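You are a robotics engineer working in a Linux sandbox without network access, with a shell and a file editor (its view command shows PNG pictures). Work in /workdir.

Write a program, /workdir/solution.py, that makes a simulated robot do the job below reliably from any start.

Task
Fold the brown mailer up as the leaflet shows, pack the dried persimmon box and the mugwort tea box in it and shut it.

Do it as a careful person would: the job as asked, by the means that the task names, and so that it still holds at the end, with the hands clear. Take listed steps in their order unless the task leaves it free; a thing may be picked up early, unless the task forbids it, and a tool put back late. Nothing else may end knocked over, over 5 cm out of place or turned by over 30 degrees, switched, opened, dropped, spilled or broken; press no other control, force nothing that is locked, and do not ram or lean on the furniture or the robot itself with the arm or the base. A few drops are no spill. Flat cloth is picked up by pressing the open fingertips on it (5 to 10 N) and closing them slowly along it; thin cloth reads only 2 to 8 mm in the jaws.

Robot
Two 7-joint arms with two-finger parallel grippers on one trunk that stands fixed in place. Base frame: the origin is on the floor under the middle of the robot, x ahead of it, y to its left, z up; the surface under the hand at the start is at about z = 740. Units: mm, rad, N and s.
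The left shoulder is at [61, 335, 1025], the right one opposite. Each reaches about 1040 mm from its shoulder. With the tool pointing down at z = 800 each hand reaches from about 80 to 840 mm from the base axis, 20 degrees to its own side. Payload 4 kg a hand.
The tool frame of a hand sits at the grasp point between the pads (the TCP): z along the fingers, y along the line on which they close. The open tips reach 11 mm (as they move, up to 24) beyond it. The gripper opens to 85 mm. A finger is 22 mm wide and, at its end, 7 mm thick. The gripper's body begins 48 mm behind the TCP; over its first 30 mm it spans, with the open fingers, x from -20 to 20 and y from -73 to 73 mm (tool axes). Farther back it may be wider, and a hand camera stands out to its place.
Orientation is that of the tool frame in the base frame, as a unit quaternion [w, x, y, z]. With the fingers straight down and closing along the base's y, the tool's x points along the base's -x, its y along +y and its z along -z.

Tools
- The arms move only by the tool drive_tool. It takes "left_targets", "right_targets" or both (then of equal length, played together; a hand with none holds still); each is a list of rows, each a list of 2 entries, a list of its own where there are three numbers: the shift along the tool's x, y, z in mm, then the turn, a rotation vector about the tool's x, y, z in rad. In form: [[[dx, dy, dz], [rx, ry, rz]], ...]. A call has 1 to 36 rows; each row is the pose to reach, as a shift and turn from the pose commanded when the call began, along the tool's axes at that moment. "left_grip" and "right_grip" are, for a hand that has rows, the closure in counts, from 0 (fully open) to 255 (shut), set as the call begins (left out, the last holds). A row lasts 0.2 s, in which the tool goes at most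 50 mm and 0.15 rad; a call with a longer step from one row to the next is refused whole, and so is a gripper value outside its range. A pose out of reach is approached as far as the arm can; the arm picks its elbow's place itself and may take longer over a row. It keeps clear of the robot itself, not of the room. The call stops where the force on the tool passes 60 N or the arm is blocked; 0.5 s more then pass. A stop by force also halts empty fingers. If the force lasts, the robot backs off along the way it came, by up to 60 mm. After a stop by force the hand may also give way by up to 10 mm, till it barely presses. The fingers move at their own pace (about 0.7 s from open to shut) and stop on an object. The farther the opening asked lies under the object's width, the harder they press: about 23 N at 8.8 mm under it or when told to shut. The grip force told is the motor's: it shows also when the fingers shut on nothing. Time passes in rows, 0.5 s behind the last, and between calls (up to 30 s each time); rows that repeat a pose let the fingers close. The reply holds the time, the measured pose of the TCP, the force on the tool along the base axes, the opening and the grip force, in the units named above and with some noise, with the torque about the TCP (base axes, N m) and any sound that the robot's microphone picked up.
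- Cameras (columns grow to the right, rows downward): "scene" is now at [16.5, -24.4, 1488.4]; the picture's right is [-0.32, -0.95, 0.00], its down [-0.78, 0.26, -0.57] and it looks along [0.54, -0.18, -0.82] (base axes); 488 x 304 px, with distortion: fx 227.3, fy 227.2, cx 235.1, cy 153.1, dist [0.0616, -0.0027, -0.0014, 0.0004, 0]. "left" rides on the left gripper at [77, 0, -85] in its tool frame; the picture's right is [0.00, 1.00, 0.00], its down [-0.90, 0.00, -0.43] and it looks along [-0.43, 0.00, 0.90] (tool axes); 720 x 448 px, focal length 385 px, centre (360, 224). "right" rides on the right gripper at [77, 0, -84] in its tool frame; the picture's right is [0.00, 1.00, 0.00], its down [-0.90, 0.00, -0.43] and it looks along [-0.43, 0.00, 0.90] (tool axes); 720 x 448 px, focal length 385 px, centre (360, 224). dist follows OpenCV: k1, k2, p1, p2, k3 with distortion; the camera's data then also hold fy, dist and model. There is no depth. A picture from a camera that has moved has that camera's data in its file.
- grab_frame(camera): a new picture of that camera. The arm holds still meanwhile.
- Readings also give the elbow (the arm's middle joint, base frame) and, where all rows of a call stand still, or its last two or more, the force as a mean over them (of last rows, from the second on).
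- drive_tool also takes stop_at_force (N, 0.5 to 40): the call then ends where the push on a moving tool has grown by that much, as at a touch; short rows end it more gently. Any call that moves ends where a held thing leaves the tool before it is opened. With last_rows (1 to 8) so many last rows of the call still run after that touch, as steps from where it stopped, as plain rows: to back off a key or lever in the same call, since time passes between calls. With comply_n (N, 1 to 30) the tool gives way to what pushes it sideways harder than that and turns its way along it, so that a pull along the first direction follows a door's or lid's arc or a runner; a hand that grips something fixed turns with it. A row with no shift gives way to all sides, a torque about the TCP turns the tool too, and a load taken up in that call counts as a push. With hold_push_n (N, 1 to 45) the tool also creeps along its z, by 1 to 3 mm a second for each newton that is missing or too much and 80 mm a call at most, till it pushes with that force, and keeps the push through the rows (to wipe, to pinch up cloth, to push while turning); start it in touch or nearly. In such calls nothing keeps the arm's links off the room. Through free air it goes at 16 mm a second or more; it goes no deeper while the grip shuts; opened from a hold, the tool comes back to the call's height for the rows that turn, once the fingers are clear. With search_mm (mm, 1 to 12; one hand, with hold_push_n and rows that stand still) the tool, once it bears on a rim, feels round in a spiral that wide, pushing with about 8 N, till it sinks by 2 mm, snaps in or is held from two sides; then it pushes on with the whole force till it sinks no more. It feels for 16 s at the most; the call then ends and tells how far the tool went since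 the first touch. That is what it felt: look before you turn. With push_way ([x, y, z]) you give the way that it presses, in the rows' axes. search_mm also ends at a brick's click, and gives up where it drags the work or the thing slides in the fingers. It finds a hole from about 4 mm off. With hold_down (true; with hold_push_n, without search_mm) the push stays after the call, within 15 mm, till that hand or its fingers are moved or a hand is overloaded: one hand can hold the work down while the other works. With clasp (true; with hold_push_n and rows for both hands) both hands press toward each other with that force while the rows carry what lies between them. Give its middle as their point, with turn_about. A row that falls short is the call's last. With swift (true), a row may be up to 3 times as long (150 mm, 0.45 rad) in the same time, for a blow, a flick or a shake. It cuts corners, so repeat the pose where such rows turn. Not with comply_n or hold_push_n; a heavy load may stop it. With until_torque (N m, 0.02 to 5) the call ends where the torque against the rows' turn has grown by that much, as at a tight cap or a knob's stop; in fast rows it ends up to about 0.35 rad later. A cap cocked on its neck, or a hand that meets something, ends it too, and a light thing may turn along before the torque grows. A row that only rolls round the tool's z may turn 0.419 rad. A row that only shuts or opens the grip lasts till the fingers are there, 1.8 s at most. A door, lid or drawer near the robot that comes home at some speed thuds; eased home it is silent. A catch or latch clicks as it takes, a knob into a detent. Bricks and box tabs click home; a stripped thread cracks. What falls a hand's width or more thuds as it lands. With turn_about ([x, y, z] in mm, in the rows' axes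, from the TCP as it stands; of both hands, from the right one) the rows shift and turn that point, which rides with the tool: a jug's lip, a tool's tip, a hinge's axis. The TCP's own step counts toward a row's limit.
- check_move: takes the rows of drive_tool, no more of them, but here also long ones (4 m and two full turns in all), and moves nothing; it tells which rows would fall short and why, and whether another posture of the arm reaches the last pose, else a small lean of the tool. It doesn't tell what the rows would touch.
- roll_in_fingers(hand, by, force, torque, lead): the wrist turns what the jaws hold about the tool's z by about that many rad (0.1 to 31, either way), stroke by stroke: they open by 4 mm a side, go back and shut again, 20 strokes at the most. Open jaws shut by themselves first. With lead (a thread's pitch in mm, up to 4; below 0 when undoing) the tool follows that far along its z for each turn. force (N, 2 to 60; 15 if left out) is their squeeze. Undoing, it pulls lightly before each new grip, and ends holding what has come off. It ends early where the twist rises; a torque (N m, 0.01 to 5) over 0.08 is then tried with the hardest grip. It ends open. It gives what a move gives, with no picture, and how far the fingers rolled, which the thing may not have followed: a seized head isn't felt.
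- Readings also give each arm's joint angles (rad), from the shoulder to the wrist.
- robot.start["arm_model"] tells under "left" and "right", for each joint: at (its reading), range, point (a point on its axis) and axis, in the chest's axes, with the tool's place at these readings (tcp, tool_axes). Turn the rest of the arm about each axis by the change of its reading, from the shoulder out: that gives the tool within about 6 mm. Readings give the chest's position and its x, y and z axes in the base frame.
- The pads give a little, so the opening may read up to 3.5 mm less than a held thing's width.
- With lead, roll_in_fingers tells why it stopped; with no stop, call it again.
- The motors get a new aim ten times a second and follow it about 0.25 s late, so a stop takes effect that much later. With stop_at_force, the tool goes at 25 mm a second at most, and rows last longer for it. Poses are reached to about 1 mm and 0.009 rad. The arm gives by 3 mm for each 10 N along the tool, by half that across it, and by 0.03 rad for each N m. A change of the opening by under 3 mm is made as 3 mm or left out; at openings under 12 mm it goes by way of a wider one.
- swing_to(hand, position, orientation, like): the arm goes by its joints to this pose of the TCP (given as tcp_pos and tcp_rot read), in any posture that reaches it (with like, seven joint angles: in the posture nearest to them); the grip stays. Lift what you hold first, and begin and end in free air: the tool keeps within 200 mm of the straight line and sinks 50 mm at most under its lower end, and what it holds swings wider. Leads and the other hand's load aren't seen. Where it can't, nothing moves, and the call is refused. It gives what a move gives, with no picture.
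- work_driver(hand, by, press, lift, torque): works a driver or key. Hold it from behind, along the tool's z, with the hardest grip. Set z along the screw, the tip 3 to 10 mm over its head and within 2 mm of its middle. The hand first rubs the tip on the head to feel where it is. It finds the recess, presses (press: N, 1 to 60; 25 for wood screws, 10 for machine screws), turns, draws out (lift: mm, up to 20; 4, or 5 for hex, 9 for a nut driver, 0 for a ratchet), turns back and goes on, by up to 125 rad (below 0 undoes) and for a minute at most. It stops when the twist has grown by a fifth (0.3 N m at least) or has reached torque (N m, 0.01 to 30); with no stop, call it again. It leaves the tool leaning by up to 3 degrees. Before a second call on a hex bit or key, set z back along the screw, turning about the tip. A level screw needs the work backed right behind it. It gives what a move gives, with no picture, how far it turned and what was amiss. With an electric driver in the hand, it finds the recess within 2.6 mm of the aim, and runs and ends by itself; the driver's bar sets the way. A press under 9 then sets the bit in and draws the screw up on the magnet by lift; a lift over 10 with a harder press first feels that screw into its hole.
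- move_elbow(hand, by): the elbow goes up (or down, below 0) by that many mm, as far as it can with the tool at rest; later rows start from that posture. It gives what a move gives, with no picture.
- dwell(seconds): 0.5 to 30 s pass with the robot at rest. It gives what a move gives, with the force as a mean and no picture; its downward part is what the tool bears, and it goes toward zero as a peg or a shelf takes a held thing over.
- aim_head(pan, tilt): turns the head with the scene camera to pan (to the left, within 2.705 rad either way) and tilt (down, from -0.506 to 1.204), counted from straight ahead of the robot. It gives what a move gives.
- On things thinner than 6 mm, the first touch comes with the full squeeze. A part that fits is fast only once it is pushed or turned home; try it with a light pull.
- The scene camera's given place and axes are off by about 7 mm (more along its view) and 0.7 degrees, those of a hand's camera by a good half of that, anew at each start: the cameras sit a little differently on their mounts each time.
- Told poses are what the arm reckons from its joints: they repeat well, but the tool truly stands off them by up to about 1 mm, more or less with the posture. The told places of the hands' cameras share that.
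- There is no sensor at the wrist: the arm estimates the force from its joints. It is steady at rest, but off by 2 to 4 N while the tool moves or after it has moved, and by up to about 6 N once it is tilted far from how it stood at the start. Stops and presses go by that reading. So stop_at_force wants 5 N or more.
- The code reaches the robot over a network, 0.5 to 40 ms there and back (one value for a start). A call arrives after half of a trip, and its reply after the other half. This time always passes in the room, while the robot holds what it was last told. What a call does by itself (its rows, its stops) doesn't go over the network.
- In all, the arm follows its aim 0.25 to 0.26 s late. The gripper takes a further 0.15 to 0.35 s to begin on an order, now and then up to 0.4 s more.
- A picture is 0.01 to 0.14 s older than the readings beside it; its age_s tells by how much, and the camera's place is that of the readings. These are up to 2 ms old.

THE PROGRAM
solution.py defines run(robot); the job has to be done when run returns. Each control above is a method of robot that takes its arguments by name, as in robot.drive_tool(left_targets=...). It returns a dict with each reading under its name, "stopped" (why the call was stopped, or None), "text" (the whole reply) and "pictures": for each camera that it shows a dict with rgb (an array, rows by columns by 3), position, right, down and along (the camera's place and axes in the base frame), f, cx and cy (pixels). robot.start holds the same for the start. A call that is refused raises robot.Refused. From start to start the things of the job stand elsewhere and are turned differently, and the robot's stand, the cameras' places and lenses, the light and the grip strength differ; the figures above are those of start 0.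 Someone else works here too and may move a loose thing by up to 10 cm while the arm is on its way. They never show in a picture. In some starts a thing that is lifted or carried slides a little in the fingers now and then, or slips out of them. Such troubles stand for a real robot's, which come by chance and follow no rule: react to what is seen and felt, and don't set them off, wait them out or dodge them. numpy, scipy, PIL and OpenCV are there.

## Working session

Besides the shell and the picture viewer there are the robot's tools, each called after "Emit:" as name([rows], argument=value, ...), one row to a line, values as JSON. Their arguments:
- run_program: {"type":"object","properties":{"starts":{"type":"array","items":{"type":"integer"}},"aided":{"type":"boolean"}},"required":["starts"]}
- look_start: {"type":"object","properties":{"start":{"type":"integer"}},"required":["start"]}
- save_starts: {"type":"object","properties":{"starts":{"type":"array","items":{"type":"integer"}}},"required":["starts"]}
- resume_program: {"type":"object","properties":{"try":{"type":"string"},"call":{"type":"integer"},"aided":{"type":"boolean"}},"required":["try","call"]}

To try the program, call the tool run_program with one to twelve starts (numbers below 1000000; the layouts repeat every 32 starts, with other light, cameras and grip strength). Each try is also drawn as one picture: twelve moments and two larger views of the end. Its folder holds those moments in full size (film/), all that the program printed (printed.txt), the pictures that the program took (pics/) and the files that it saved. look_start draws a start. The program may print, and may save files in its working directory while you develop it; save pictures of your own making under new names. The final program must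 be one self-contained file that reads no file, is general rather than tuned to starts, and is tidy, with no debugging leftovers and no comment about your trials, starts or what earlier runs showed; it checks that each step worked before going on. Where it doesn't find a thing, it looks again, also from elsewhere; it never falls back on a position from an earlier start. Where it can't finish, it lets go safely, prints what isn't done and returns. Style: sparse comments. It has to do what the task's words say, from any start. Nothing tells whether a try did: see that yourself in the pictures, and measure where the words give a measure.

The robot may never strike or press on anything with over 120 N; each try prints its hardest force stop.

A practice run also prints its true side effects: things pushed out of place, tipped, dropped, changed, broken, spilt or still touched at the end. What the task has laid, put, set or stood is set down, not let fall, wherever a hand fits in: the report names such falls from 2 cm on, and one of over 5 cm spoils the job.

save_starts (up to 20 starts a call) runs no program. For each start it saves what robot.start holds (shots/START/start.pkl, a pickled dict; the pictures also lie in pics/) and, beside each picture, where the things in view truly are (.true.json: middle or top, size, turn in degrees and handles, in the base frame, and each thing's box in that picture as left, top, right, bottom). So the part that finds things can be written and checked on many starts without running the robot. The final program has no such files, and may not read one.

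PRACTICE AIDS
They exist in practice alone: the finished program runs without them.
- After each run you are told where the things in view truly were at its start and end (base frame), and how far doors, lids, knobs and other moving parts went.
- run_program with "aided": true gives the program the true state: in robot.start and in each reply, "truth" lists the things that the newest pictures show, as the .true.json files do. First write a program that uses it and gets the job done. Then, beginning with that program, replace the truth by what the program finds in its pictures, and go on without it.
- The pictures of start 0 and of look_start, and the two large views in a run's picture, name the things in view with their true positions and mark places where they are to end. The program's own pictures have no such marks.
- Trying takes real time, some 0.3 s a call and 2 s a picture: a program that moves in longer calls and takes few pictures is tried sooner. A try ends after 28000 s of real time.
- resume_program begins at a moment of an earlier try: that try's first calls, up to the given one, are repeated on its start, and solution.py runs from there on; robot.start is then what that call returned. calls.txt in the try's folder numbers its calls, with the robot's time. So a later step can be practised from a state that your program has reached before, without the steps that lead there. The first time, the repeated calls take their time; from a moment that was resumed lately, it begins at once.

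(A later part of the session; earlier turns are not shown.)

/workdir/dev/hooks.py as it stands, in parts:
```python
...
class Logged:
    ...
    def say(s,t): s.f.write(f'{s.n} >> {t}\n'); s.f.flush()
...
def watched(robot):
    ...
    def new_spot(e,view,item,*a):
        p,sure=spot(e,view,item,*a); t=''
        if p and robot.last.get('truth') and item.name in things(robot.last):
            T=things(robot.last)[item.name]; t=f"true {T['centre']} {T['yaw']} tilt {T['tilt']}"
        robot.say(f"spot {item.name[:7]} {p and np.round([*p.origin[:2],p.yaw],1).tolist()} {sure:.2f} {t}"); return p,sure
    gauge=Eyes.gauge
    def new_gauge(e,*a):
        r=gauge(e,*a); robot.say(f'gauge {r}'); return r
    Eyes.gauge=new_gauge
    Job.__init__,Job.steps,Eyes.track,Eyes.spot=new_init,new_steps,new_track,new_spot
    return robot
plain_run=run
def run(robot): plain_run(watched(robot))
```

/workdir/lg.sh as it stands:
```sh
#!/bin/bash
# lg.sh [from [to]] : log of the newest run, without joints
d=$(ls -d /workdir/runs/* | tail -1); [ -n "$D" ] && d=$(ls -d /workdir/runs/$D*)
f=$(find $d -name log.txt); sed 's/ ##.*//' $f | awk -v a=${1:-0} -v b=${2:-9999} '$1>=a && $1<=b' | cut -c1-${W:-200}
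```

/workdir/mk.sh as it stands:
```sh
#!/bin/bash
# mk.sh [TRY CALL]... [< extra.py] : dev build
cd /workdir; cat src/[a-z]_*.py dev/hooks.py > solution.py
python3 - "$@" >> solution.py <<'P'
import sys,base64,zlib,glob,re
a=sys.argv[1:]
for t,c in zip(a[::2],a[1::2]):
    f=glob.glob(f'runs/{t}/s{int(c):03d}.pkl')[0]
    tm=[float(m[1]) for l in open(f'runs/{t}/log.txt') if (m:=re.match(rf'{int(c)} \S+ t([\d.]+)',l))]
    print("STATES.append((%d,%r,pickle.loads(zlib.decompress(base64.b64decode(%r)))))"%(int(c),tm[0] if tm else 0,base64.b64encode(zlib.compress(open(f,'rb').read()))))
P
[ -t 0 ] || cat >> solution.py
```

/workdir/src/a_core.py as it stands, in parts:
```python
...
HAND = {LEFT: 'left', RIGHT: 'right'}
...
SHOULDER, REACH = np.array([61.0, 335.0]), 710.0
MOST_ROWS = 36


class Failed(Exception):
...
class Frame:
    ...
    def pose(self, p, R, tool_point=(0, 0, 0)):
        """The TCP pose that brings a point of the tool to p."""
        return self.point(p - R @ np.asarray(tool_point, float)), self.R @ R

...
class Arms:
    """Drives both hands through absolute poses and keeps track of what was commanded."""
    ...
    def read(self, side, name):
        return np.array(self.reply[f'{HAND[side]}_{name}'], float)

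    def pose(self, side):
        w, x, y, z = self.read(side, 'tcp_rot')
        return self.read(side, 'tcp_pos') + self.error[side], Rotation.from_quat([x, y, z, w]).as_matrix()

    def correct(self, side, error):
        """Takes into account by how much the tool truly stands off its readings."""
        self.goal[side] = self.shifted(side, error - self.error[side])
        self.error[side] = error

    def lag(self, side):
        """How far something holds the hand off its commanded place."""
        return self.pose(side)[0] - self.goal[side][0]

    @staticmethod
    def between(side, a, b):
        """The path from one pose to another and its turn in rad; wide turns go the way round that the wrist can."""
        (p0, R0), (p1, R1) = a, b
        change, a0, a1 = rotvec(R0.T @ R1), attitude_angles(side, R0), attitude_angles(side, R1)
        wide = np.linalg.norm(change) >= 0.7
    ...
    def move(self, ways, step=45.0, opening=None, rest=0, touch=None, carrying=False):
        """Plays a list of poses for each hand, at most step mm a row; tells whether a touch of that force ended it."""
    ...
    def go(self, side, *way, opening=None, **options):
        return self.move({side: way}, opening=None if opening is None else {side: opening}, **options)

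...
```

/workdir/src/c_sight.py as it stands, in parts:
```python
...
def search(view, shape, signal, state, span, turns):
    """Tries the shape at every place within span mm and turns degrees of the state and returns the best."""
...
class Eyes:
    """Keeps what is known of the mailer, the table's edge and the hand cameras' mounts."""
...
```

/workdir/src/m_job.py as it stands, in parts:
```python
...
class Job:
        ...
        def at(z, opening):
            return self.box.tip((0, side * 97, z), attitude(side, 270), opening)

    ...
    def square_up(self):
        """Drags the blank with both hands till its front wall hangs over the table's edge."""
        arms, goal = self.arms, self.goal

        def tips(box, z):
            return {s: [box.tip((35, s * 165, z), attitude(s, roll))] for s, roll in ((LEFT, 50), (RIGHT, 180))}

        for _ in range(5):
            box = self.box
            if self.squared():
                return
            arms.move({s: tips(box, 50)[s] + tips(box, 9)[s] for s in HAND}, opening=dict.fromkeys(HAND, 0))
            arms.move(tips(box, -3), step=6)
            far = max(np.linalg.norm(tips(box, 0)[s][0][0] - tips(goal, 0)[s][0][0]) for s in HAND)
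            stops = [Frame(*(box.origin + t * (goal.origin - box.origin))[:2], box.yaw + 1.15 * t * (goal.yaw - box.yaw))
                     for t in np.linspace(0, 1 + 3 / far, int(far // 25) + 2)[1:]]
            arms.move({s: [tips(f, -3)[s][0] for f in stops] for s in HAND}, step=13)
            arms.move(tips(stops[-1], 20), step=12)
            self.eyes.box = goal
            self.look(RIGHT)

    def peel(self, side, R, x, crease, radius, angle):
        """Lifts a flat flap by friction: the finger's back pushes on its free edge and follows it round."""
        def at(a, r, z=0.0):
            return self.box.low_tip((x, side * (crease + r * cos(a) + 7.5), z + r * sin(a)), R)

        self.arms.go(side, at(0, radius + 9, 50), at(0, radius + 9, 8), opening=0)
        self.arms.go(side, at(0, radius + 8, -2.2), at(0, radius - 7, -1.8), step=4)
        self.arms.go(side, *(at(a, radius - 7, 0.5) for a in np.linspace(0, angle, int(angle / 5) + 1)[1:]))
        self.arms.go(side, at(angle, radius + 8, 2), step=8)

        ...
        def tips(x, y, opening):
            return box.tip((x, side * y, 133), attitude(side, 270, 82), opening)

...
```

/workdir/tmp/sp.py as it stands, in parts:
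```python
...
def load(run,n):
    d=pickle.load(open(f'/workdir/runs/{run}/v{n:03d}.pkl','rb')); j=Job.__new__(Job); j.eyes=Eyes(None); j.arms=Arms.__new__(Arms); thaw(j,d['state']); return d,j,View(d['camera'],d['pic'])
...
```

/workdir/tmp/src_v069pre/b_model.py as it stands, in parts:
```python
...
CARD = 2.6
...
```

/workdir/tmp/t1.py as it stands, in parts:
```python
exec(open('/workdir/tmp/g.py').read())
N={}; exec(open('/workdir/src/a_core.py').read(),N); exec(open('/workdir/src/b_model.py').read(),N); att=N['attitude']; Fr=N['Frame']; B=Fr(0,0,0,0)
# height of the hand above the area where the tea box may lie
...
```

View /workdir/runs/069_start211/film.png

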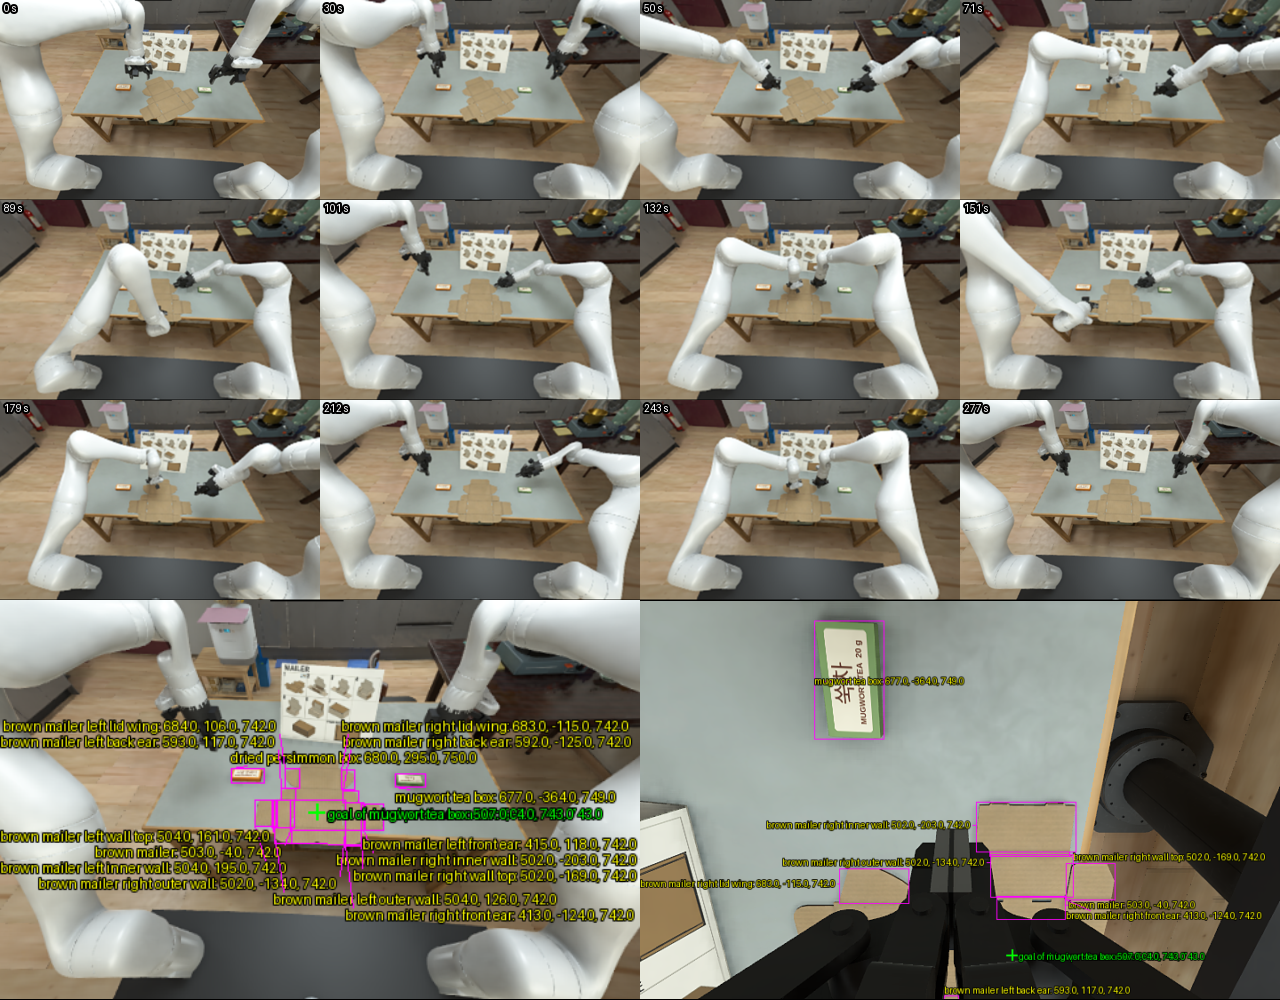

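```bash
cd /workdir; ls runs/069_start211 runs/069_start211/pics; cut -c1-220 runs/069_start211/calls.txt | sed -n 1,60p
```

```text
runs/069_start211:
calls.txt
film
film.png
pics
printed.txt
solution.py

runs/069_start211/pics:
000_left.json
000_left.png
000_right.json
000_right.png
000_scene.json
000_scene.png
001_scene.json
001_scene.png
007_left.json
007_left.png
008_right.json
008_right.png
011_left.json
011_left.png
012_right.json
012_right.png
014_right.json
014_right.png
015_left.json
015_left.png
024_right.json
024_right.png
031_right.json
031_right.png
059_right.json
059_right.png
086_right.json
086_right.png
111_right.json
111_right.png
118_right.json
118_right.png
1 0.1 s grab_frame
2 17.1 s swing_to
3 29.9 s swing_to
4 31.8 s drive_tool
5 31.9 s grab_frame
6 32.1 s grab_frame
7 38.7 s drive_tool
8 38.8 s grab_frame
9 39.0 s grab_frame
10 43.4 s drive_tool
11 43.4 s grab_frame
12 43.6 s grab_frame
13 50.4 s drive_tool
14 54.4 s drive_tool
15 55.3 s drive_tool
16 58.5 s drive_tool
17 59.4 s drive_tool
18 61.1 s drive_tool
19 61.1 s grab_frame
20 64.2 s drive_tool
21 65.1 s drive_tool
22 66.0 s drive_tool
23 67.0 s drive_tool
24 68.5 s drive_tool
25 68.5 s grab_frame
26 71.0 s drive_tool
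27 71.9 s drive_tool
28 73.2 s drive_tool
29 75.3 s drive_tool
30 77.3 s drive_tool
31 80.8 s drive_tool
32 82.1 s drive_tool
33 83.2 s drive_tool
34 86.0 s drive_tool
35 86.7 s drive_tool
36 87.9 s drive_tool
37 89.0 s drive_tool
38 90.7 s drive_tool
39 91.9 s drive_tool
40 94.3 s drive_tool
41 101.0 s swing_to
42 102.1 s drive_tool
43 104.6 s drive_tool
44 111.4 s swing_to
45 114.4 s drive_tool
46 114.4 s grab_frame
47 124.8 s drive_tool
48 126.2 s drive_tool
49 127.6 s drive_tool
50 129.7 s drive_tool
51 131.6 s drive_tool
52 135.1 s drive_tool
53 136.3 s drive_tool
54 137.5 s drive_tool
55 140.9 s drive_tool
56 141.6 s drive_tool
57 142.8 s drive_tool
58 143.9 s drive_tool
59 145.6 s drive_tool
60 146.7 s drive_tool
```

```bash
cd /workdir; cat > run3.py <<'E'
DEC=1
def stop(*a): raise SystemExit
Job.clear=stop; Job.raise_front=stop
_run=run
def run(robot):
    try: _run(robot)
    except SystemExit: print('stopped')
E
./mk.sh < run3.py; cat lq.sh
```

```text
#!/bin/bash
W=300 ./lg.sh "$@" | grep -v taken | sed -E "s/ (${X:-[lr]lw|tf})=[^ ]*//g; s/ l=-1 / /; s/ t[0-9.]+ / /; s/, 74[12]\]/]/; s/stopped in row/STOP/; s/; the comm.*//" | cut -c1-230
```

Emit:
run_program(starts=[211], aided=true)

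```text
start 211: the program ran to its end; ended at 92 s after 38 calls; force stops 0; side effects: parcel is still touched; picture: runs/070_start211/film.png
truly, at the start (base frame, mm): brown mailer middle [540.0, -86.0, 741.0], turned -61.0 degrees; dried persimmon box middle [680.0, 295.0, 750.0], turned -90.0 degrees; brown mailer inside top [544.0, -84.0, 743.0], turned -61.0 degrees; mugwort tea box middle [677.0, -364.0, 749.0], turned -92.0 degrees; brown mailer left back ear middle [558.0, 63.0, 741.0], turned to 0.0 degrees (shut 90.0, open 0.0); brown mailer left wall top middle [459.0, 57.0, 741.0], turned to 0.0 degrees (shut 90.0, open 0.0); brown mailer left inner wall middle [443.0, 87.0, 741.0], turned to 0.0 degrees (shut 90.0, open 0.0); brown mailer left outer wall middle [476.0, 27.0, 741.0], turned to -0.0 degrees (shut 90.0, open 0.0); brown mailer left lid wing middle [643.0, 98.0, 741.0], turned to 0.0 degrees (shut 90.0, open 0.0); brown mailer back wall middle [619.0, -42.0, 741.0], turned to -0.0 degrees (shut 90.0, open 0.0); brown mailer left front ear middle [403.0, -24.0, 741.0], turned to -0.0 degrees (shut 90.0, open 0.0); brown mailer lid middle [697.0, 2.0, 741.0], turned to -0.0 degrees (shut 90.0, open 0.0); brown mailer right front ear middle [522.0, -236.0, 741.0], turned to -0.0 degrees (shut 90.0, open 0.0); brown mailer front wall middle [462.0, -131.0, 741.0], turned to 0.0 degrees (shut 90.0, open 0.0); brown mailer tuck flap middle [771.0, 44.0, 741.0], turned to -0.0 degrees (shut 90.0, open 0.0); brown mailer right outer wall middle [604.0, -199.0, 741.0], turned to -0.0 degrees (shut 90.0, open 0.0)
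truly, at the end (base frame, mm): brown mailer middle [508.0, -5.0, 741.0], turned -90.0 degrees; dried persimmon box middle [680.0, 295.0, 750.0], turned -90.0 degrees; brown mailer inside top [512.0, -5.0, 743.0], turned -90.0 degrees; mugwort tea box middle [677.0, -364.0, 749.0], turned -92.0 degrees; brown mailer right lid wing middle [689.0, -116.0, 742.0], turned to 0.1 degrees (shut 90.0, open 0.0); brown mailer front wall middle [418.0, -5.0, 742.0], turned to 0.1 degrees (shut 90.0, open 0.0); brown mailer right back ear middle [598.0, -127.0, 742.0], turned to 0.1 degrees (shut 90.0, open 0.0); brown mailer left front ear middle [419.0, 116.0, 742.0], turned to 0.0 degrees (shut 90.0, open 0.0); brown mailer left outer wall middle [508.0, 125.0, 742.0], turned to 0.0 degrees (shut 90.0, open 0.0); brown mailer right front ear middle [419.0, -127.0, 742.0], turned to 0.1 degrees (shut 90.0, open 0.0); brown mailer lid middle [688.0, -5.0, 742.0], turned to 0.0 degrees (shut 90.0, open 0.0); brown mailer back wall middle [599.0, -5.0, 741.0], turned to -0.0 degrees (shut 90.0, open 0.0); brown mailer right outer wall middle [508.0, -135.0, 741.0], turned to 0.0 degrees (shut 90.0, open 0.0); brown mailer tuck flap middle [773.0, -5.0, 742.0], turned to 0.1 degrees (shut 90.0, open 0.0); brown mailer left wall top middle [508.0, 159.0, 742.0], turned to -0.0 degrees (shut 90.0, open 0.0); brown mailer left back ear middle [598.0, 116.0, 742.0], turned to 0.1 degrees (shut 90.0, open 0.0)
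truly, parts that move: brown mailer left back ear turns from 90 (shut) to 0 (open) degrees: 0 at the start, 0 to 0.1 on the way, 0.1 at the end; brown mailer left wall top turns from 90 (shut) to 0 (open) degrees: 0 at the start, -0.2 to 0.1 on the way, -0 at the end; brown mailer left inner wall turns from 90 (shut) to 0 (open) degrees: 0 at the start, 0 to 0.2 on the way, 0.1 at the end; brown mailer left outer wall turns from 90 (shut) to 0 (open) degrees: -0 at the start, -0 to -0 on the way, 0 at the end; brown mailer left lid wing turns from 90 (shut) to 0 (open) degrees: 0 at the start, 0 to 0.1 on the way, 0.1 at the end; brown mailer back wall turns from 90 (shut) to 0 (open) degrees: -0 at the start, -0 to -0 on the way, -0 at the end; brown mailer left front ear turns from 90 (shut) to 0 (open) degrees: -0 at the start, -0 to -0 on the way, 0 at the end; brown mailer lid turns from 90 (shut) to 0 (open) degrees: -0 at the start, -0 to -0 on the way, 0 at the end
38 raise the back wall FAILED the fingers missed the card
stopped
```

```bash
cd /workdir; D=070_start211 ./lq.sh 13 40; echo; grep -h 'peel:' runs/06[478]_start*/log.txt | sed -E 's/ ##.*//' | grep 'R\[18\|R\[19' | awk '{print $1,$2,$4,$5,$6,$7,$8,$9}' | awk 'NR%4==2' | head -40
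```

```text
13 survey:715 L[73.9 195.5 194.6] F[-2 -3 0] o0/28  M[540, -86] 29 0 
13 >> spot dried p [679.2, 296.2, 180.2] 0.80 true [680.0, 295.0, 750.0] -90.0 tilt 0
13 >> spot mugwort None 0.00 
13 >> spot mugwort [674.7, -362.7, 177.0] 1.05 true [677.0, -364.0, 749.0] -92.0 tilt 0
13 >> STEP 1 bring the blank to the table's edge
14 square_up:831 L[34.6 165.0 8.7] F[-2 -1 1] o0/28 R[35.9 -165.8 10.3] F[1 0 0] o0/25  M[540, -86] 29 0 
15 square_up:832 L[34.8 164.8 1.5] F[-2 2 10] o0/25 R[35.3 -165.3 -1.7] F[1 0 3] o0/25  M[540, -86] 29 0 
16 square_up:836 L[132.9 206.9 1.5] F[-4 -3 9] o0/25 R[-52.8 -62.4 -1.3] F[5 -1 4] o0/25  M[513, -19] 3 0 
17 square_up:837 L[135.2 209.5 19.1] F[-1 0 -1] o0/28 R[-53.6 -62.4 19.5] F[-1 0 -1] o0/25  M[513, -18] 2 0 
18 look:680 R[-30.1 -204.7 195.3] F[1 1 1] o0/25  M[513, -18] 2 0 
19 >> track True err[-1.2, 1.3, -0.0]
20 square_up:831 L[35.2 165.5 9.2] F[-1 -2 0] o0/28 R[34.7 -164.8 9.0] F[-1 0 1] o0/25  M[513, -18] 2 0 
21 square_up:832 L[35.5 165.2 1.4] F[-4 2 10] o0/25 R[35.0 -164.9 -1.4] F[0 -1 4] o0/25  M[513, -18] 2 0 
22 square_up:836 L[37.9 179.3 1.5] F[0 -3 8] o0/25 R[20.6 -147.7 -1.1] F[2 -4 5] o0/25  M[508, -5] 0 0 
23 square_up:837 L[37.0 182.7 20.0] F[-2 0 1] o0/28 R[19.1 -147.1 20.4] F[-1 0 -1] o0/25  M[508, -5] 0 0 
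24 look:680 R[-29.7 -205.3 194.5] F[0 0 1] o0/25  M[508, -5] 0 0 
25 >> track True err[-2.0, 1.0, 0.1]
25 >> STEP 2 raise the back wall
26 raise_back:856 L[192.4 45.7 54.2] F[0 1 1] o0/28  M[508, -5] 0 0 
27 press:732 L[193.4 43.9 16.6] F[-1 0 0] o0/28  M[508, -5] 0 0 
28 press:733 L[192.7 44.3 5.0] F[-4 2 17] o0/25  M[508, -5] 0 0 
29 peel:846 R[188.0 -157.6 10.4] F[0 1 0] o0/25  M[509, -5] 0 0 
30 peel:847 R[187.5 -141.6 -0.1] F[0 0 1] o0/25  M[509, -5] 0 0 
31 peel:848 R[187.5 -106.2 48.2] F[0 -1 1] o0/25  M[509, -5] 0 0 
32 peel:849 R[188.6 -110.3 64.9] F[-1 -1 -1] o0/25  M[509, -5] 0 0 
33 lift_off:736 L[192.3 45.5 27.4] F[1 -2 2] o0/28  M[508, -5] 0 0 
34 raise_back:870 L[-34.9 10.2 48.2] F[1 -1 1] o0/28 R[190.5 -146.8 40.1] F[2 -2 2] o24/0  M[508, -5] 0 0 
35 press:732 L[-34.7 9.8 17.6] F[-1 -1 1] o0/28  M[508, -5] 0 0 
36 press:733 L[-34.6 9.6 8.8] F[-6 3 20] o0/24  M[508, -5] 0 0 
37 raise_back:874 R[189.6 -117.5 20.9] F[2 -3 1] o24/0  M[508, -5] 0 0 
38 pinch:887 R[189.8 -117.1 20.8] F[1 -2 1] o0/28  M[508, -5] 0 0 
38 >> FAILED the fingers missed the card

30 peel:836 R[188.2 -149.5 1.5] F[0 -7 2]
30 peel:836 R[188.4 -148.9 1.5] F[2 -6 2]
30 peel:836 R[188.2 -149.4 1.4] F[-1 -8 4]
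30 peel:836 R[188.2 -149.0 0.6] F[-1 -8 2]
36 peel:836 R[187.9 -147.2 0.6] F[-1 -7 -1]
36 peel:836 R[187.4 -147.0 1.7] F[-1 -6 3]
30 peel:836 R[188.0 -147.3 1.4] F[-1 -7 1]
30 peel:836 R[187.8 -148.2 2.2] F[-1 -7 2]
24 peel:836 R[187.9 -146.2 1.7] F[-2 -4 2]
30 peel:836 R[187.0 -146.4 1.4] F[-2 -4 1]
24 peel:836 R[187.3 -147.1 1.3] F[0 -7 -1]
30 peel:836 R[187.4 -147.0 1.2] F[-2 -5 6]
30 peel:836 R[187.8 -148.2 1.2] F[-2 -7 3]
36 peel:836 R[188.5 -149.2 1.4] F[0 -8 2]
38 peel:836 R[187.7 -148.0 1.2] F[-1 -6 4]
30 peel:836 R[188.6 -148.3 1.7] F[-3 -8 5]
36 peel:836 R[188.5 -147.9 1.8] F[0 -7 3]
30 peel:836 R[187.6 -147.4 1.0] F[-3 -6 3]
30 peel:836 R[188.3 -149.0 2.2] F[-2 -9 4]
30 peel:836 R[187.9 -148.1 1.1] F[-1 -7 3]
36 peel:836 R[188.1 -147.8 2.8] F[-2 -7 6]
32 peel:836 R[188.3 -149.6 0.3] F[0 -9 0]
24 peel:836 R[188.7 -150.0 2.7] F[-3 -9 7]
32 peel:836 R[187.7 -147.2 1.2] F[0 -5 2]
30 peel:836 R[188.4 -148.7 1.6] F[0 -10 3]
30 peel:836 R[187.8 -147.2 1.5] F[1 -7 2]
30 peel:836 R[187.8 -147.2 0.4] F[-2 -7 2]
38 peel:836 R[187.4 -146.6 1.0] F[-2 -5 2]
32 peel:836 R[188.6 -148.3 1.9] F[0 -10 4]
30 peel:836 R[188.5 -146.2 2.4] F[0 -5 3]
30 peel:836 R[188.1 -148.1 2.1] F[0 -9 5]
30 peel:836 R[188.6 -146.6 1.6] F[-3 -5 3]
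30 peel:836 R[188.3 -148.8 1.5] F[-1 -10 4]
38 peel:836 R[187.4 -146.3 0.7] F[-2 -6 2]
30 peel:836 R[188.7 -147.2 1.7] F[-2 -6 5]
24 peel:836 R[188.1 -146.8 1.2] F[1 -6 2]
```

```bash
cd /workdir; cat > tmp/zz.py <<'E'
import glob,re,pickle,numpy as np
rows=[]
for run in sorted(glob.glob('runs/06[2-8]_start*')+glob.glob('runs/070_start*')):
    try: L=open(run+'/log.txt').read().split('\n')
    except: continue
    sq=[l for l in L if ' square_up:' in l]
    ss=sorted(glob.glob(run+'/s*.pkl'))
    if len(sq)<3 or len(ss)<2: continue
    d=pickle.load(open(ss[1],'rb'))
    m=re.findall(r'[LR]\[(\S+) (\S+) (\S+)\] F\[\S+ \S+ (\S+)\]',sq[2])
    (zl,fl),(zr,fr)=[(float(a[2]),float(a[3])) for a in m]
    pe=[l for l in L if ' peel:' in l]
    pk=[re.search(r'[LR]\[(\S+) (\S+) (\S+)\] F\[\S+ (\S+) (\S+)\]',l).groups() for l in pe[1::4]]
    el,er=d['error'][1],d['error'][-1]
    rows.append((zl,zr,el[2],er[2],*el[:2],*er[:2]))
    print(run[5:],f'L {zl:5.1f} {fl:3.0f}N err {el[2]:5.1f} | R {zr:5.1f} {fr:3.0f}N err {er[2]:5.1f} |',' '.join(f'z{p[2]}/Fy{p[3]}' for p in pk))
r=np.array(rows); print(r.mean(0).round(2),r.std(0).round(2)); print('raw',(r[:,:2]-r[:,2:4]).mean(0),(r[:,:2]-r[:,2:4]).std(0))
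E
python3 tmp/zz.py
```

```text
064_start33 L   2.5   9N err  -0.1 | R   2.3   7N err   0.0 | z1.5/Fy-7 z-0.4/Fy9 z-0.5/Fy-7
064_start35 L   1.4   7N err  -1.2 | R   2.1   8N err  -0.7 | z1.5/Fy-6 z-1.0/Fy4 z-0.5/Fy-9
064_start36 L   2.2   9N err  -0.3 | R   2.1   7N err  -0.3 | z1.4/Fy-8 z-0.4/Fy6 z-0.5/Fy-10
064_start37 L   2.7   8N err   0.0 | R   1.5   7N err  -1.2 | z0.6/Fy-8 z-0.6/Fy5 z-1.6/Fy-8
064_start44 L   2.4  11N err   0.2 | R   1.4   9N err  -0.4 | z0.6/Fy-7 z-0.4/Fy9 z1.5/Fy-2 z-0.7/Fy-5
064_start47 L   2.8  10N err   0.2 | R   2.3  10N err  -0.1 | z1.7/Fy-6 z-0.1/Fy5 z-0.2/Fy-7
064_start49 L   2.5   8N err   0.3 | R   2.3  10N err  -0.1 | z1.4/Fy-7 z-0.1/Fy6 z-0.5/Fy-7
064_start50 L   3.7  10N err   1.4 | R   3.0  10N err   0.7 | z2.2/Fy-7 z0.7/Fy9 z0.2/Fy-7
064_start51 L   2.2  10N err  -0.3 | R   2.1   6N err  -0.2 | z1.7/Fy-4 z-0.7/Fy8 z-0.4/Fy-6
064_start52 L   1.9   7N err   0.1 | R   2.4   8N err   0.4 | z1.4/Fy-4 z-0.3/Fy7 z-0.4/Fy-7
064_start53 L   2.4   8N err  -0.3 | R   1.9   8N err  -0.6 | z1.3/Fy-7 z-0.3/Fy6 z-0.7/Fy-7
064_start54 L   2.4  10N err  -0.2 | R   2.3  11N err  -0.2 | z1.2/Fy-5 z-0.4/Fy6 z-0.5/Fy-6
067_start55 L   1.7   8N err  -0.4 | R   2.4   6N err  -0.2 | z1.2/Fy-7 z-1.1/Fy10 z-0.7/Fy-5
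067_start56 L   1.7   7N err  -0.1 | R   2.1   7N err  -0.1 | z1.4/Fy-8 z-0.9/Fy8 z-0.6/Fy-7
067_start57 L   2.0   7N err  -0.4 | R   2.1   7N err  -0.2 | z1.2/Fy-6 z-0.8/Fy9 z-0.6/Fy-7
067_start58 L   2.2   8N err  -0.3 | R   2.4  10N err   0.1 | z1.7/Fy-8 z-0.4/Fy8 z-0.1/Fy-9
067_start59 L   2.2   6N err  -0.4 | R   2.8   7N err   0.0 | z1.8/Fy-7 z-0.6/Fy5 z-0.1/Fy-6
067_start60 L   2.2   8N err  -0.1 | R   2.1   9N err  -0.4 | z1.0/Fy-6 z-0.7/Fy9 z-0.8/Fy-6
067_start61 L   2.4   9N err   0.2 | R   2.9   5N err  -0.1 | z2.2/Fy-9 z-0.4/Fy8 z0.1/Fy-9
067_start62 L   1.9   8N err  -0.6 | R   2.1   7N err  -0.3 | z1.1/Fy-7 z-0.8/Fy8 z-0.6/Fy-8
067_start63 L   2.3   9N err  -0.4 | R   3.7  10N err  -0.1 | z2.8/Fy-7 z-0.4/Fy8 z0.7/Fy-6
067_start64 L   2.4  10N err   0.2 | R   1.3   6N err  -0.9 | z0.3/Fy-9 z-0.4/Fy6 z-1.4/Fy-10
067_start66 L   2.4   9N err  -0.1 | R   3.5   9N err   0.6 | z2.7/Fy-9 z-0.5/Fy7 z0.8/Fy-8
067_start70 L   2.0   8N err  -0.1 | R   2.0  10N err  -0.1 | z1.2/Fy-5 z-0.7/Fy7 z-0.8/Fy-8
068_start102 L   2.6   8N err   0.3 | R   2.6   9N err   0.1 | z1.6/Fy-10 z-0.4/Fy5 z0.1/Fy-9
068_start87 L   1.4   8N err  -1.0 | R   2.5   9N err  -0.2 | z1.5/Fy-7 z-1.4/Fy11 z-0.4/Fy-8
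068_start88 L   1.4  10N err  -1.0 | R   1.7   8N err  -0.1 | z0.4/Fy-7 z-1.4/Fy9 z-1.2/Fy-8
068_start89 L   1.7   9N err  -0.6 | R   1.7  10N err  -0.8 | z1.0/Fy-5 z-1.2/Fy7 z-1.0/Fy-8
068_start90 L   2.5   8N err   0.2 | R   2.7   8N err  -0.5 | z1.9/Fy-10 z-0.4/Fy7 z-0.4/Fy-9
068_start91 L   2.7   8N err  -0.5 | R   3.1   7N err   0.3 | z2.4/Fy-5 z-0.4/Fy9 z0.4/Fy-6
068_start92 L   2.8  10N err   0.1 | R   3.0  12N err   0.3 | z2.1/Fy-9 z-0.0/Fy10 z0.3/Fy-9
068_start93 L   2.2   9N err  -0.3 | R   2.5   6N err  -0.0 | z1.6/Fy-5 z-0.6/Fy5 z-0.5/Fy-9
068_start94 L   2.4   9N err  -1.0 | R   2.6   9N err   0.0 | z1.5/Fy-10 z-0.9/Fy6 z-0.2/Fy-10
068_start95 L   2.4   7N err  -0.8 | R   1.5   8N err  -0.8 | z0.7/Fy-6 z-0.4/Fy7 z-1.1/Fy-6
068_start96 L   1.9   9N err  -0.5 | R   2.4  10N err   0.2 | z1.7/Fy-6 z-1.1/Fy6 z-0.0/Fy-6
068_start98 L   3.4  12N err   0.1 | R   2.3   8N err  -0.2 | z1.2/Fy-6 z0.5/Fy9 z-0.7/Fy-6
070_start211 L   1.5   9N err  -1.1 | R  -1.3   4N err  -1.1 | z-0.1/Fy0
[ 2.25  2.23 -0.23 -0.19  0.09  0.05 -0.08 -0.05] [0.5  0.79 0.49 0.42 0.58 0.53 0.58 0.54]
raw [2.48840809 2.42155134] [0.35181002 0.57013889]
```

```bash
cd /workdir; for r in 070_start211 064_start51 064_start33; do echo $r; grep -E '^(2|3|4|7|15|28|30) [a-z]' runs/$r/log.txt | sed -E 's/ M\[.*##/ ##/' | cut -c1-250; done; python3 - <<'E'
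import pickle,glob,cv2,numpy as np
ims=[]
for r in('070_start211','064_start51'):
    for n in(6,19):
        d=pickle.load(open(f'runs/{r}/v{n:03d}.pkl','rb')); ims.append(d['pic']['rgb'][...,::-1]); print(r,n,d['camera'])
    print({k:round(v,1) for k,v in d['state']['mounts'].items() if k[0]=='right'})
cv2.imwrite('tmp/a.png',np.vstack([np.hstack(ims[:2]),np.hstack(ims[2:])]))
E
```

```text
070_start211
2 survey:705 t16.7 R[-112.6 -315.6 242.9] F[-1 0 0] o85/0  ## [0.147, 0.583, -0.51, 1.253, 0.278, 1.374, 2.503][-0.138, 0.599, 0.035, 1.192, -0.019, 1.349, -1.4]
3 survey:705 t29.5 L[216.6 255.9 242.9] F[-1 0 0] o85/0  ## [0.197, 0.597, 0.084, 1.196, -0.049, 1.351, -1.686][-0.138, 0.599, 0.035, 1.192, -0.019, 1.349, -1.4]
4 survey:706 t31.5 L[216.5 255.8 230.0] F[-1 0 0] o0/27 R[-112.8 -315.6 229.9] F[-1 0 0] o0/25  ## [0.197, 0.597, 0.084, 1.196, -0.049, 1.351, -1.686][-0.138, 0.599, 0.035, 1.192, -0.019, 1.349, -1.4]
7 survey:710 t38.3 L[76.8 192.9 195.3] F[-2 0 1] o0/28 R[-89.7 -75.1 259.9] F[1 -1 2] o0/25  ## [-0.25, 0.363, -0.579, 1.943, -0.271, 0.525, -0.112][-0.63, 0.576, -1.112, 1.548, 0.204, 1.18, 1.92]
15 square_up:832 t56.5 L[34.8 164.8 1.5] F[-2 2 10] o0/25 R[35.3 -165.3 -1.7] F[1 0 3] o0/25  ## [0.204, 0.883, -0.552, 1.644, 0.607, 0.792, 0.726][0.087, 0.998, -0.227, 1.216, 0.232, 0.951, 0.166]
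28 press:733 t75.1 L[192.7 44.3 5.0] F[-4 2 17] o0/25  ## [0.215, 1.082, -0.62, 1.281, 1.108, 0.792, 1.562][-0.579, 0.291, -0.675, 2.051, -0.4, 0.6, 0.194]
30 peel:847 t79.1 R[187.5 -141.6 -0.1] F[0 0 1] o0/25  ## [0.215, 1.082, -0.618, 1.281, 1.108, 0.792, 1.562][0.265, 0.995, -0.087, 1.211, 0.175, 0.78, -0.419]
064_start51
2 survey:694 t18.6 R[-112.8 -315.8 242.9] F[0 -2 -2] o85/0  ## [-0.391, 0.41, 0.405, 1.37, -0.161, 1.395, -2.346][-0.138, 0.639, 0.028, 1.122, -0.014, 1.384, -1.407]
3 survey:694 t21.2 L[216.2 254.7 242.9] F[0 0 1] o85/0  ## [0.182, 0.635, 0.058, 1.129, -0.031, 1.379, -1.7][-0.138, 0.637, 0.028, 1.122, -0.014, 1.384, -1.407]
4 survey:695 t22.9 L[216.9 255.5 229.6] F[0 0 1] o0/28 R[-112.9 -316.0 229.9] F[0 -1 -2] o0/28  ## [0.178, 0.635, 0.056, 1.127, -0.033, 1.379, -1.695][-0.138, 0.637, 0.028, 1.122, -0.014, 1.384, -1.405]
7 survey:699 t29.8 L[77.2 192.7 195.0] F[-1 -1 1] o0/28 R[-89.4 -75.5 259.8] F[-1 0 -2] o0/28  ## [-0.237, 0.393, -0.571, 1.895, -0.237, 0.545, -0.138][-0.609, 0.614, -1.115, 1.503, 0.237, 1.201, 1.902]
15 square_up:821 t47.2 L[35.2 165.5 2.1] F[-1 3 12] o0/25 R[35.5 -164.8 2.3] F[-2 -2 7] o0/25  ## [0.199, 0.885, -0.56, 1.646, 0.62, 0.798, 0.716][0.072, 0.998, -0.25, 1.211, 0.253, 0.962, 0.157]
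28 raise_back:859 t71.5 L[-35.0 10.7 47.8] F[1 0 2] o0/28 R[189.7 -147.1 39.5] F[-3 1 -2] o24/0 rlw=34 ## [0.801, 0.798, -0.365, 2.121, 1.82, 0.913, 0.452][-0.424, 1.344, -0.668, 1.012, -0.374, 1.084, 0.38]
30 press:722 t74.1 L[-34.0 9.1 9.7] F[-3 4 22] o0/25 rlw=34 ## [0.822, 0.911, -0.346, 2.114, 1.927, 0.965, 0.321][-0.424, 1.342, -0.668, 1.012, -0.374, 1.084, 0.38]
064_start33
2 survey:694 t9.6 R[216.6 -256.1 242.7] F[2 2 -2] o85/0  ## [-0.492, 0.527, -1.047, 1.592, 0.471, 1.299, 2.517][0.206, 0.728, 0.202, 0.963, -0.133, 1.466, -1.614]
3 survey:694 t21.5 L[-113.2 316.0 242.4] F[-1 -1 0] o85/0  ## [-0.031, 0.728, 0.206, 0.963, -0.138, 1.466, -1.365][0.206, 0.726, 0.202, 0.963, -0.133, 1.464, -1.614]
4 survey:695 t23.2 L[-113.2 315.9 229.5] F[-1 -1 0] o0/27 R[216.5 -256.0 229.6] F[1 0 -1] o0/29  ## [-0.031, 0.728, 0.206, 0.963, -0.138, 1.466, -1.365][0.204, 0.726, 0.201, 0.963, -0.133, 1.464, -1.607]
7 survey:699 t30.3 L[-129.0 162.5 195.6] F[1 -1 -1] o0/27 R[19.9 -114.6 260.2] F[0 2 -1] o0/29  ## [-0.496, 0.436, -0.414, 1.791, -0.414, 0.77, 0.351][-0.094, 0.668, -0.848, 1.258, 0.208, 1.201, 1.717]
15 square_up:821 t49.7 L[35.9 164.6 2.6] F[-4 0 8] o0/26 R[35.4 -165.0 2.3] F[-3 0 8] o0/26  ## [0.01, 1.232, -0.62, 0.78, 0.611, 1.258, 2.361][0.531, 0.874, 0.127, 1.468, -0.136, 0.806, -0.892]
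28 press:722 t69.8 L[193.2 43.8 6.1] F[-6 0 18] o0/26  ## [0.229, 1.002, -0.417, 1.358, 0.913, 0.641, 1.686][-0.367, 0.269, -0.534, 2.056, -0.468, 0.567, 0.176]
30 peel:836 t74.1 R[188.2 -149.5 1.5] F[0 -7 2] o0/29  ## [0.229, 1.002, -0.415, 1.356, 0.915, 0.641, 1.684][0.367, 1.025, 0.003, 1.131, 0.089, 0.834, -0.424]
070_start211 6 right
070_start211 19 right
{('right', 0): np.float64(0.5), ('right', 1): np.float64(-1.1), ('right', 2): np.float64(-1.1), ('right', 3): np.float64(2.0), ('right', 4): np.float64(2.6), ('right', 5): np.float64(1.3), ('right', 6): np.float64(0.4), ('right', 7): np.float64(-0.4), ('right', 8): np.float64(-0.2)}
064_start51 6 right
064_start51 19 right
{('right', 0): np.float64(-0.5), ('right', 1): np.float64(0.4), ('right', 2): np.float64(-0.2), ('right', 3): np.float64(4.1), ('right', 4): np.float64(0.9), ('right', 5): np.float64(3.9), ('right', 6): np.float64(0.1), ('right', 7): np.float64(-0.1), ('right', 8): np.float64(-0.1)}
```

View /workdir/tmp/a.png

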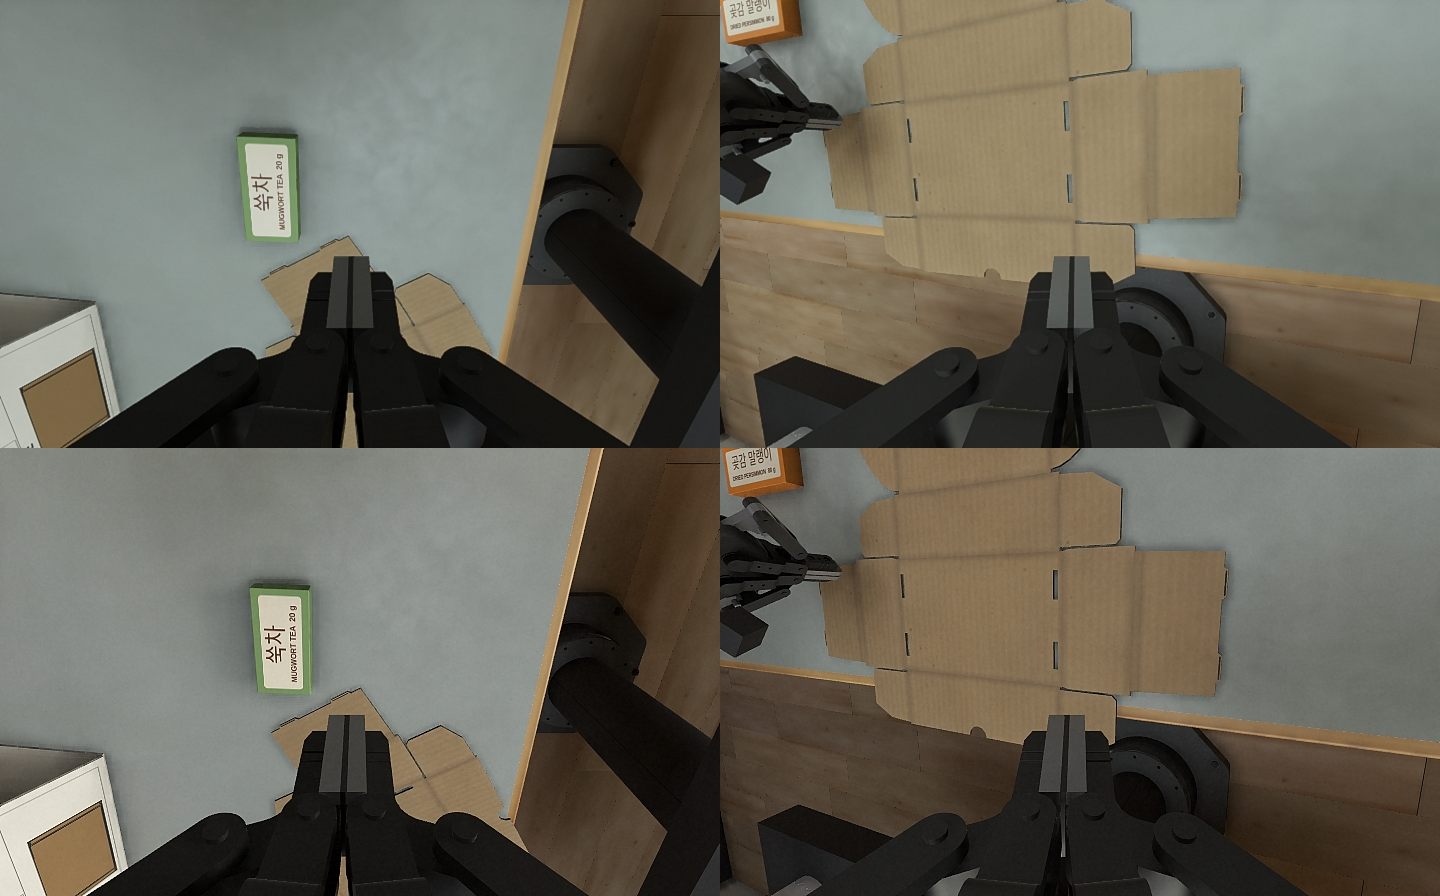

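```bash
cd /workdir; python3 - <<'E'
p='src/a_core.py'; s=open(p).read()
s=s.replace('''        return self.pose(side)[0] - self.goal[side][0]

''','''        return self.pose(side)[0] - self.goal[side][0]

    def level(self, side, depth):
        """Learns the hand's true height from fingertips that were sent depth mm into something hard."""
        self.correct(side, self.error[side] + (0, 0, depth - PAD_GIVE - self.lag(side)[2]))

''')
s=s.replace("MOST_ROWS = 36\n","MOST_ROWS = 36\nPAD_GIVE = 0.5\n")
open(p,'w').write(s)
p='src/m_job.py'; s=open(p).read()
s=s.replace("""            arms.move(tips(box, -3), step=6)
""","""            arms.move(tips(box, CARD - 8), step=6, rest=1)
            for side in HAND:
                arms.level(side, 8)
""")
s=s.replace("""        self.arms.go(side, at(0, radius + 8, -2.2), at(0, radius - 7, -1.8), step=4)
""","""        self.arms.go(side, at(0, radius + 9, -6), step=5, rest=1)
        self.arms.level(side, 6)
        self.arms.go(side, at(0, radius + 8, -2.2), at(0, radius - 7, -1.8), step=4)
""")
open(p,'w').write(s)
p='dev/hooks.py'; s=open(p).read()
s=s.replace("    Eyes.gauge=new_gauge\n","""    Eyes.gauge=new_gauge
    level=Arms.level
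    def new_level(a,side,d):
        old=a.error[side][2]; level(a,side,d); robot.say(f'level {HAND[side]} {old:.1f} -> {a.error[side][2]:.1f}')
    Arms.level=new_level
""")
open(p,'w').write(s)
E
./mk.sh < /dev/null
```

```text
(no output)
```

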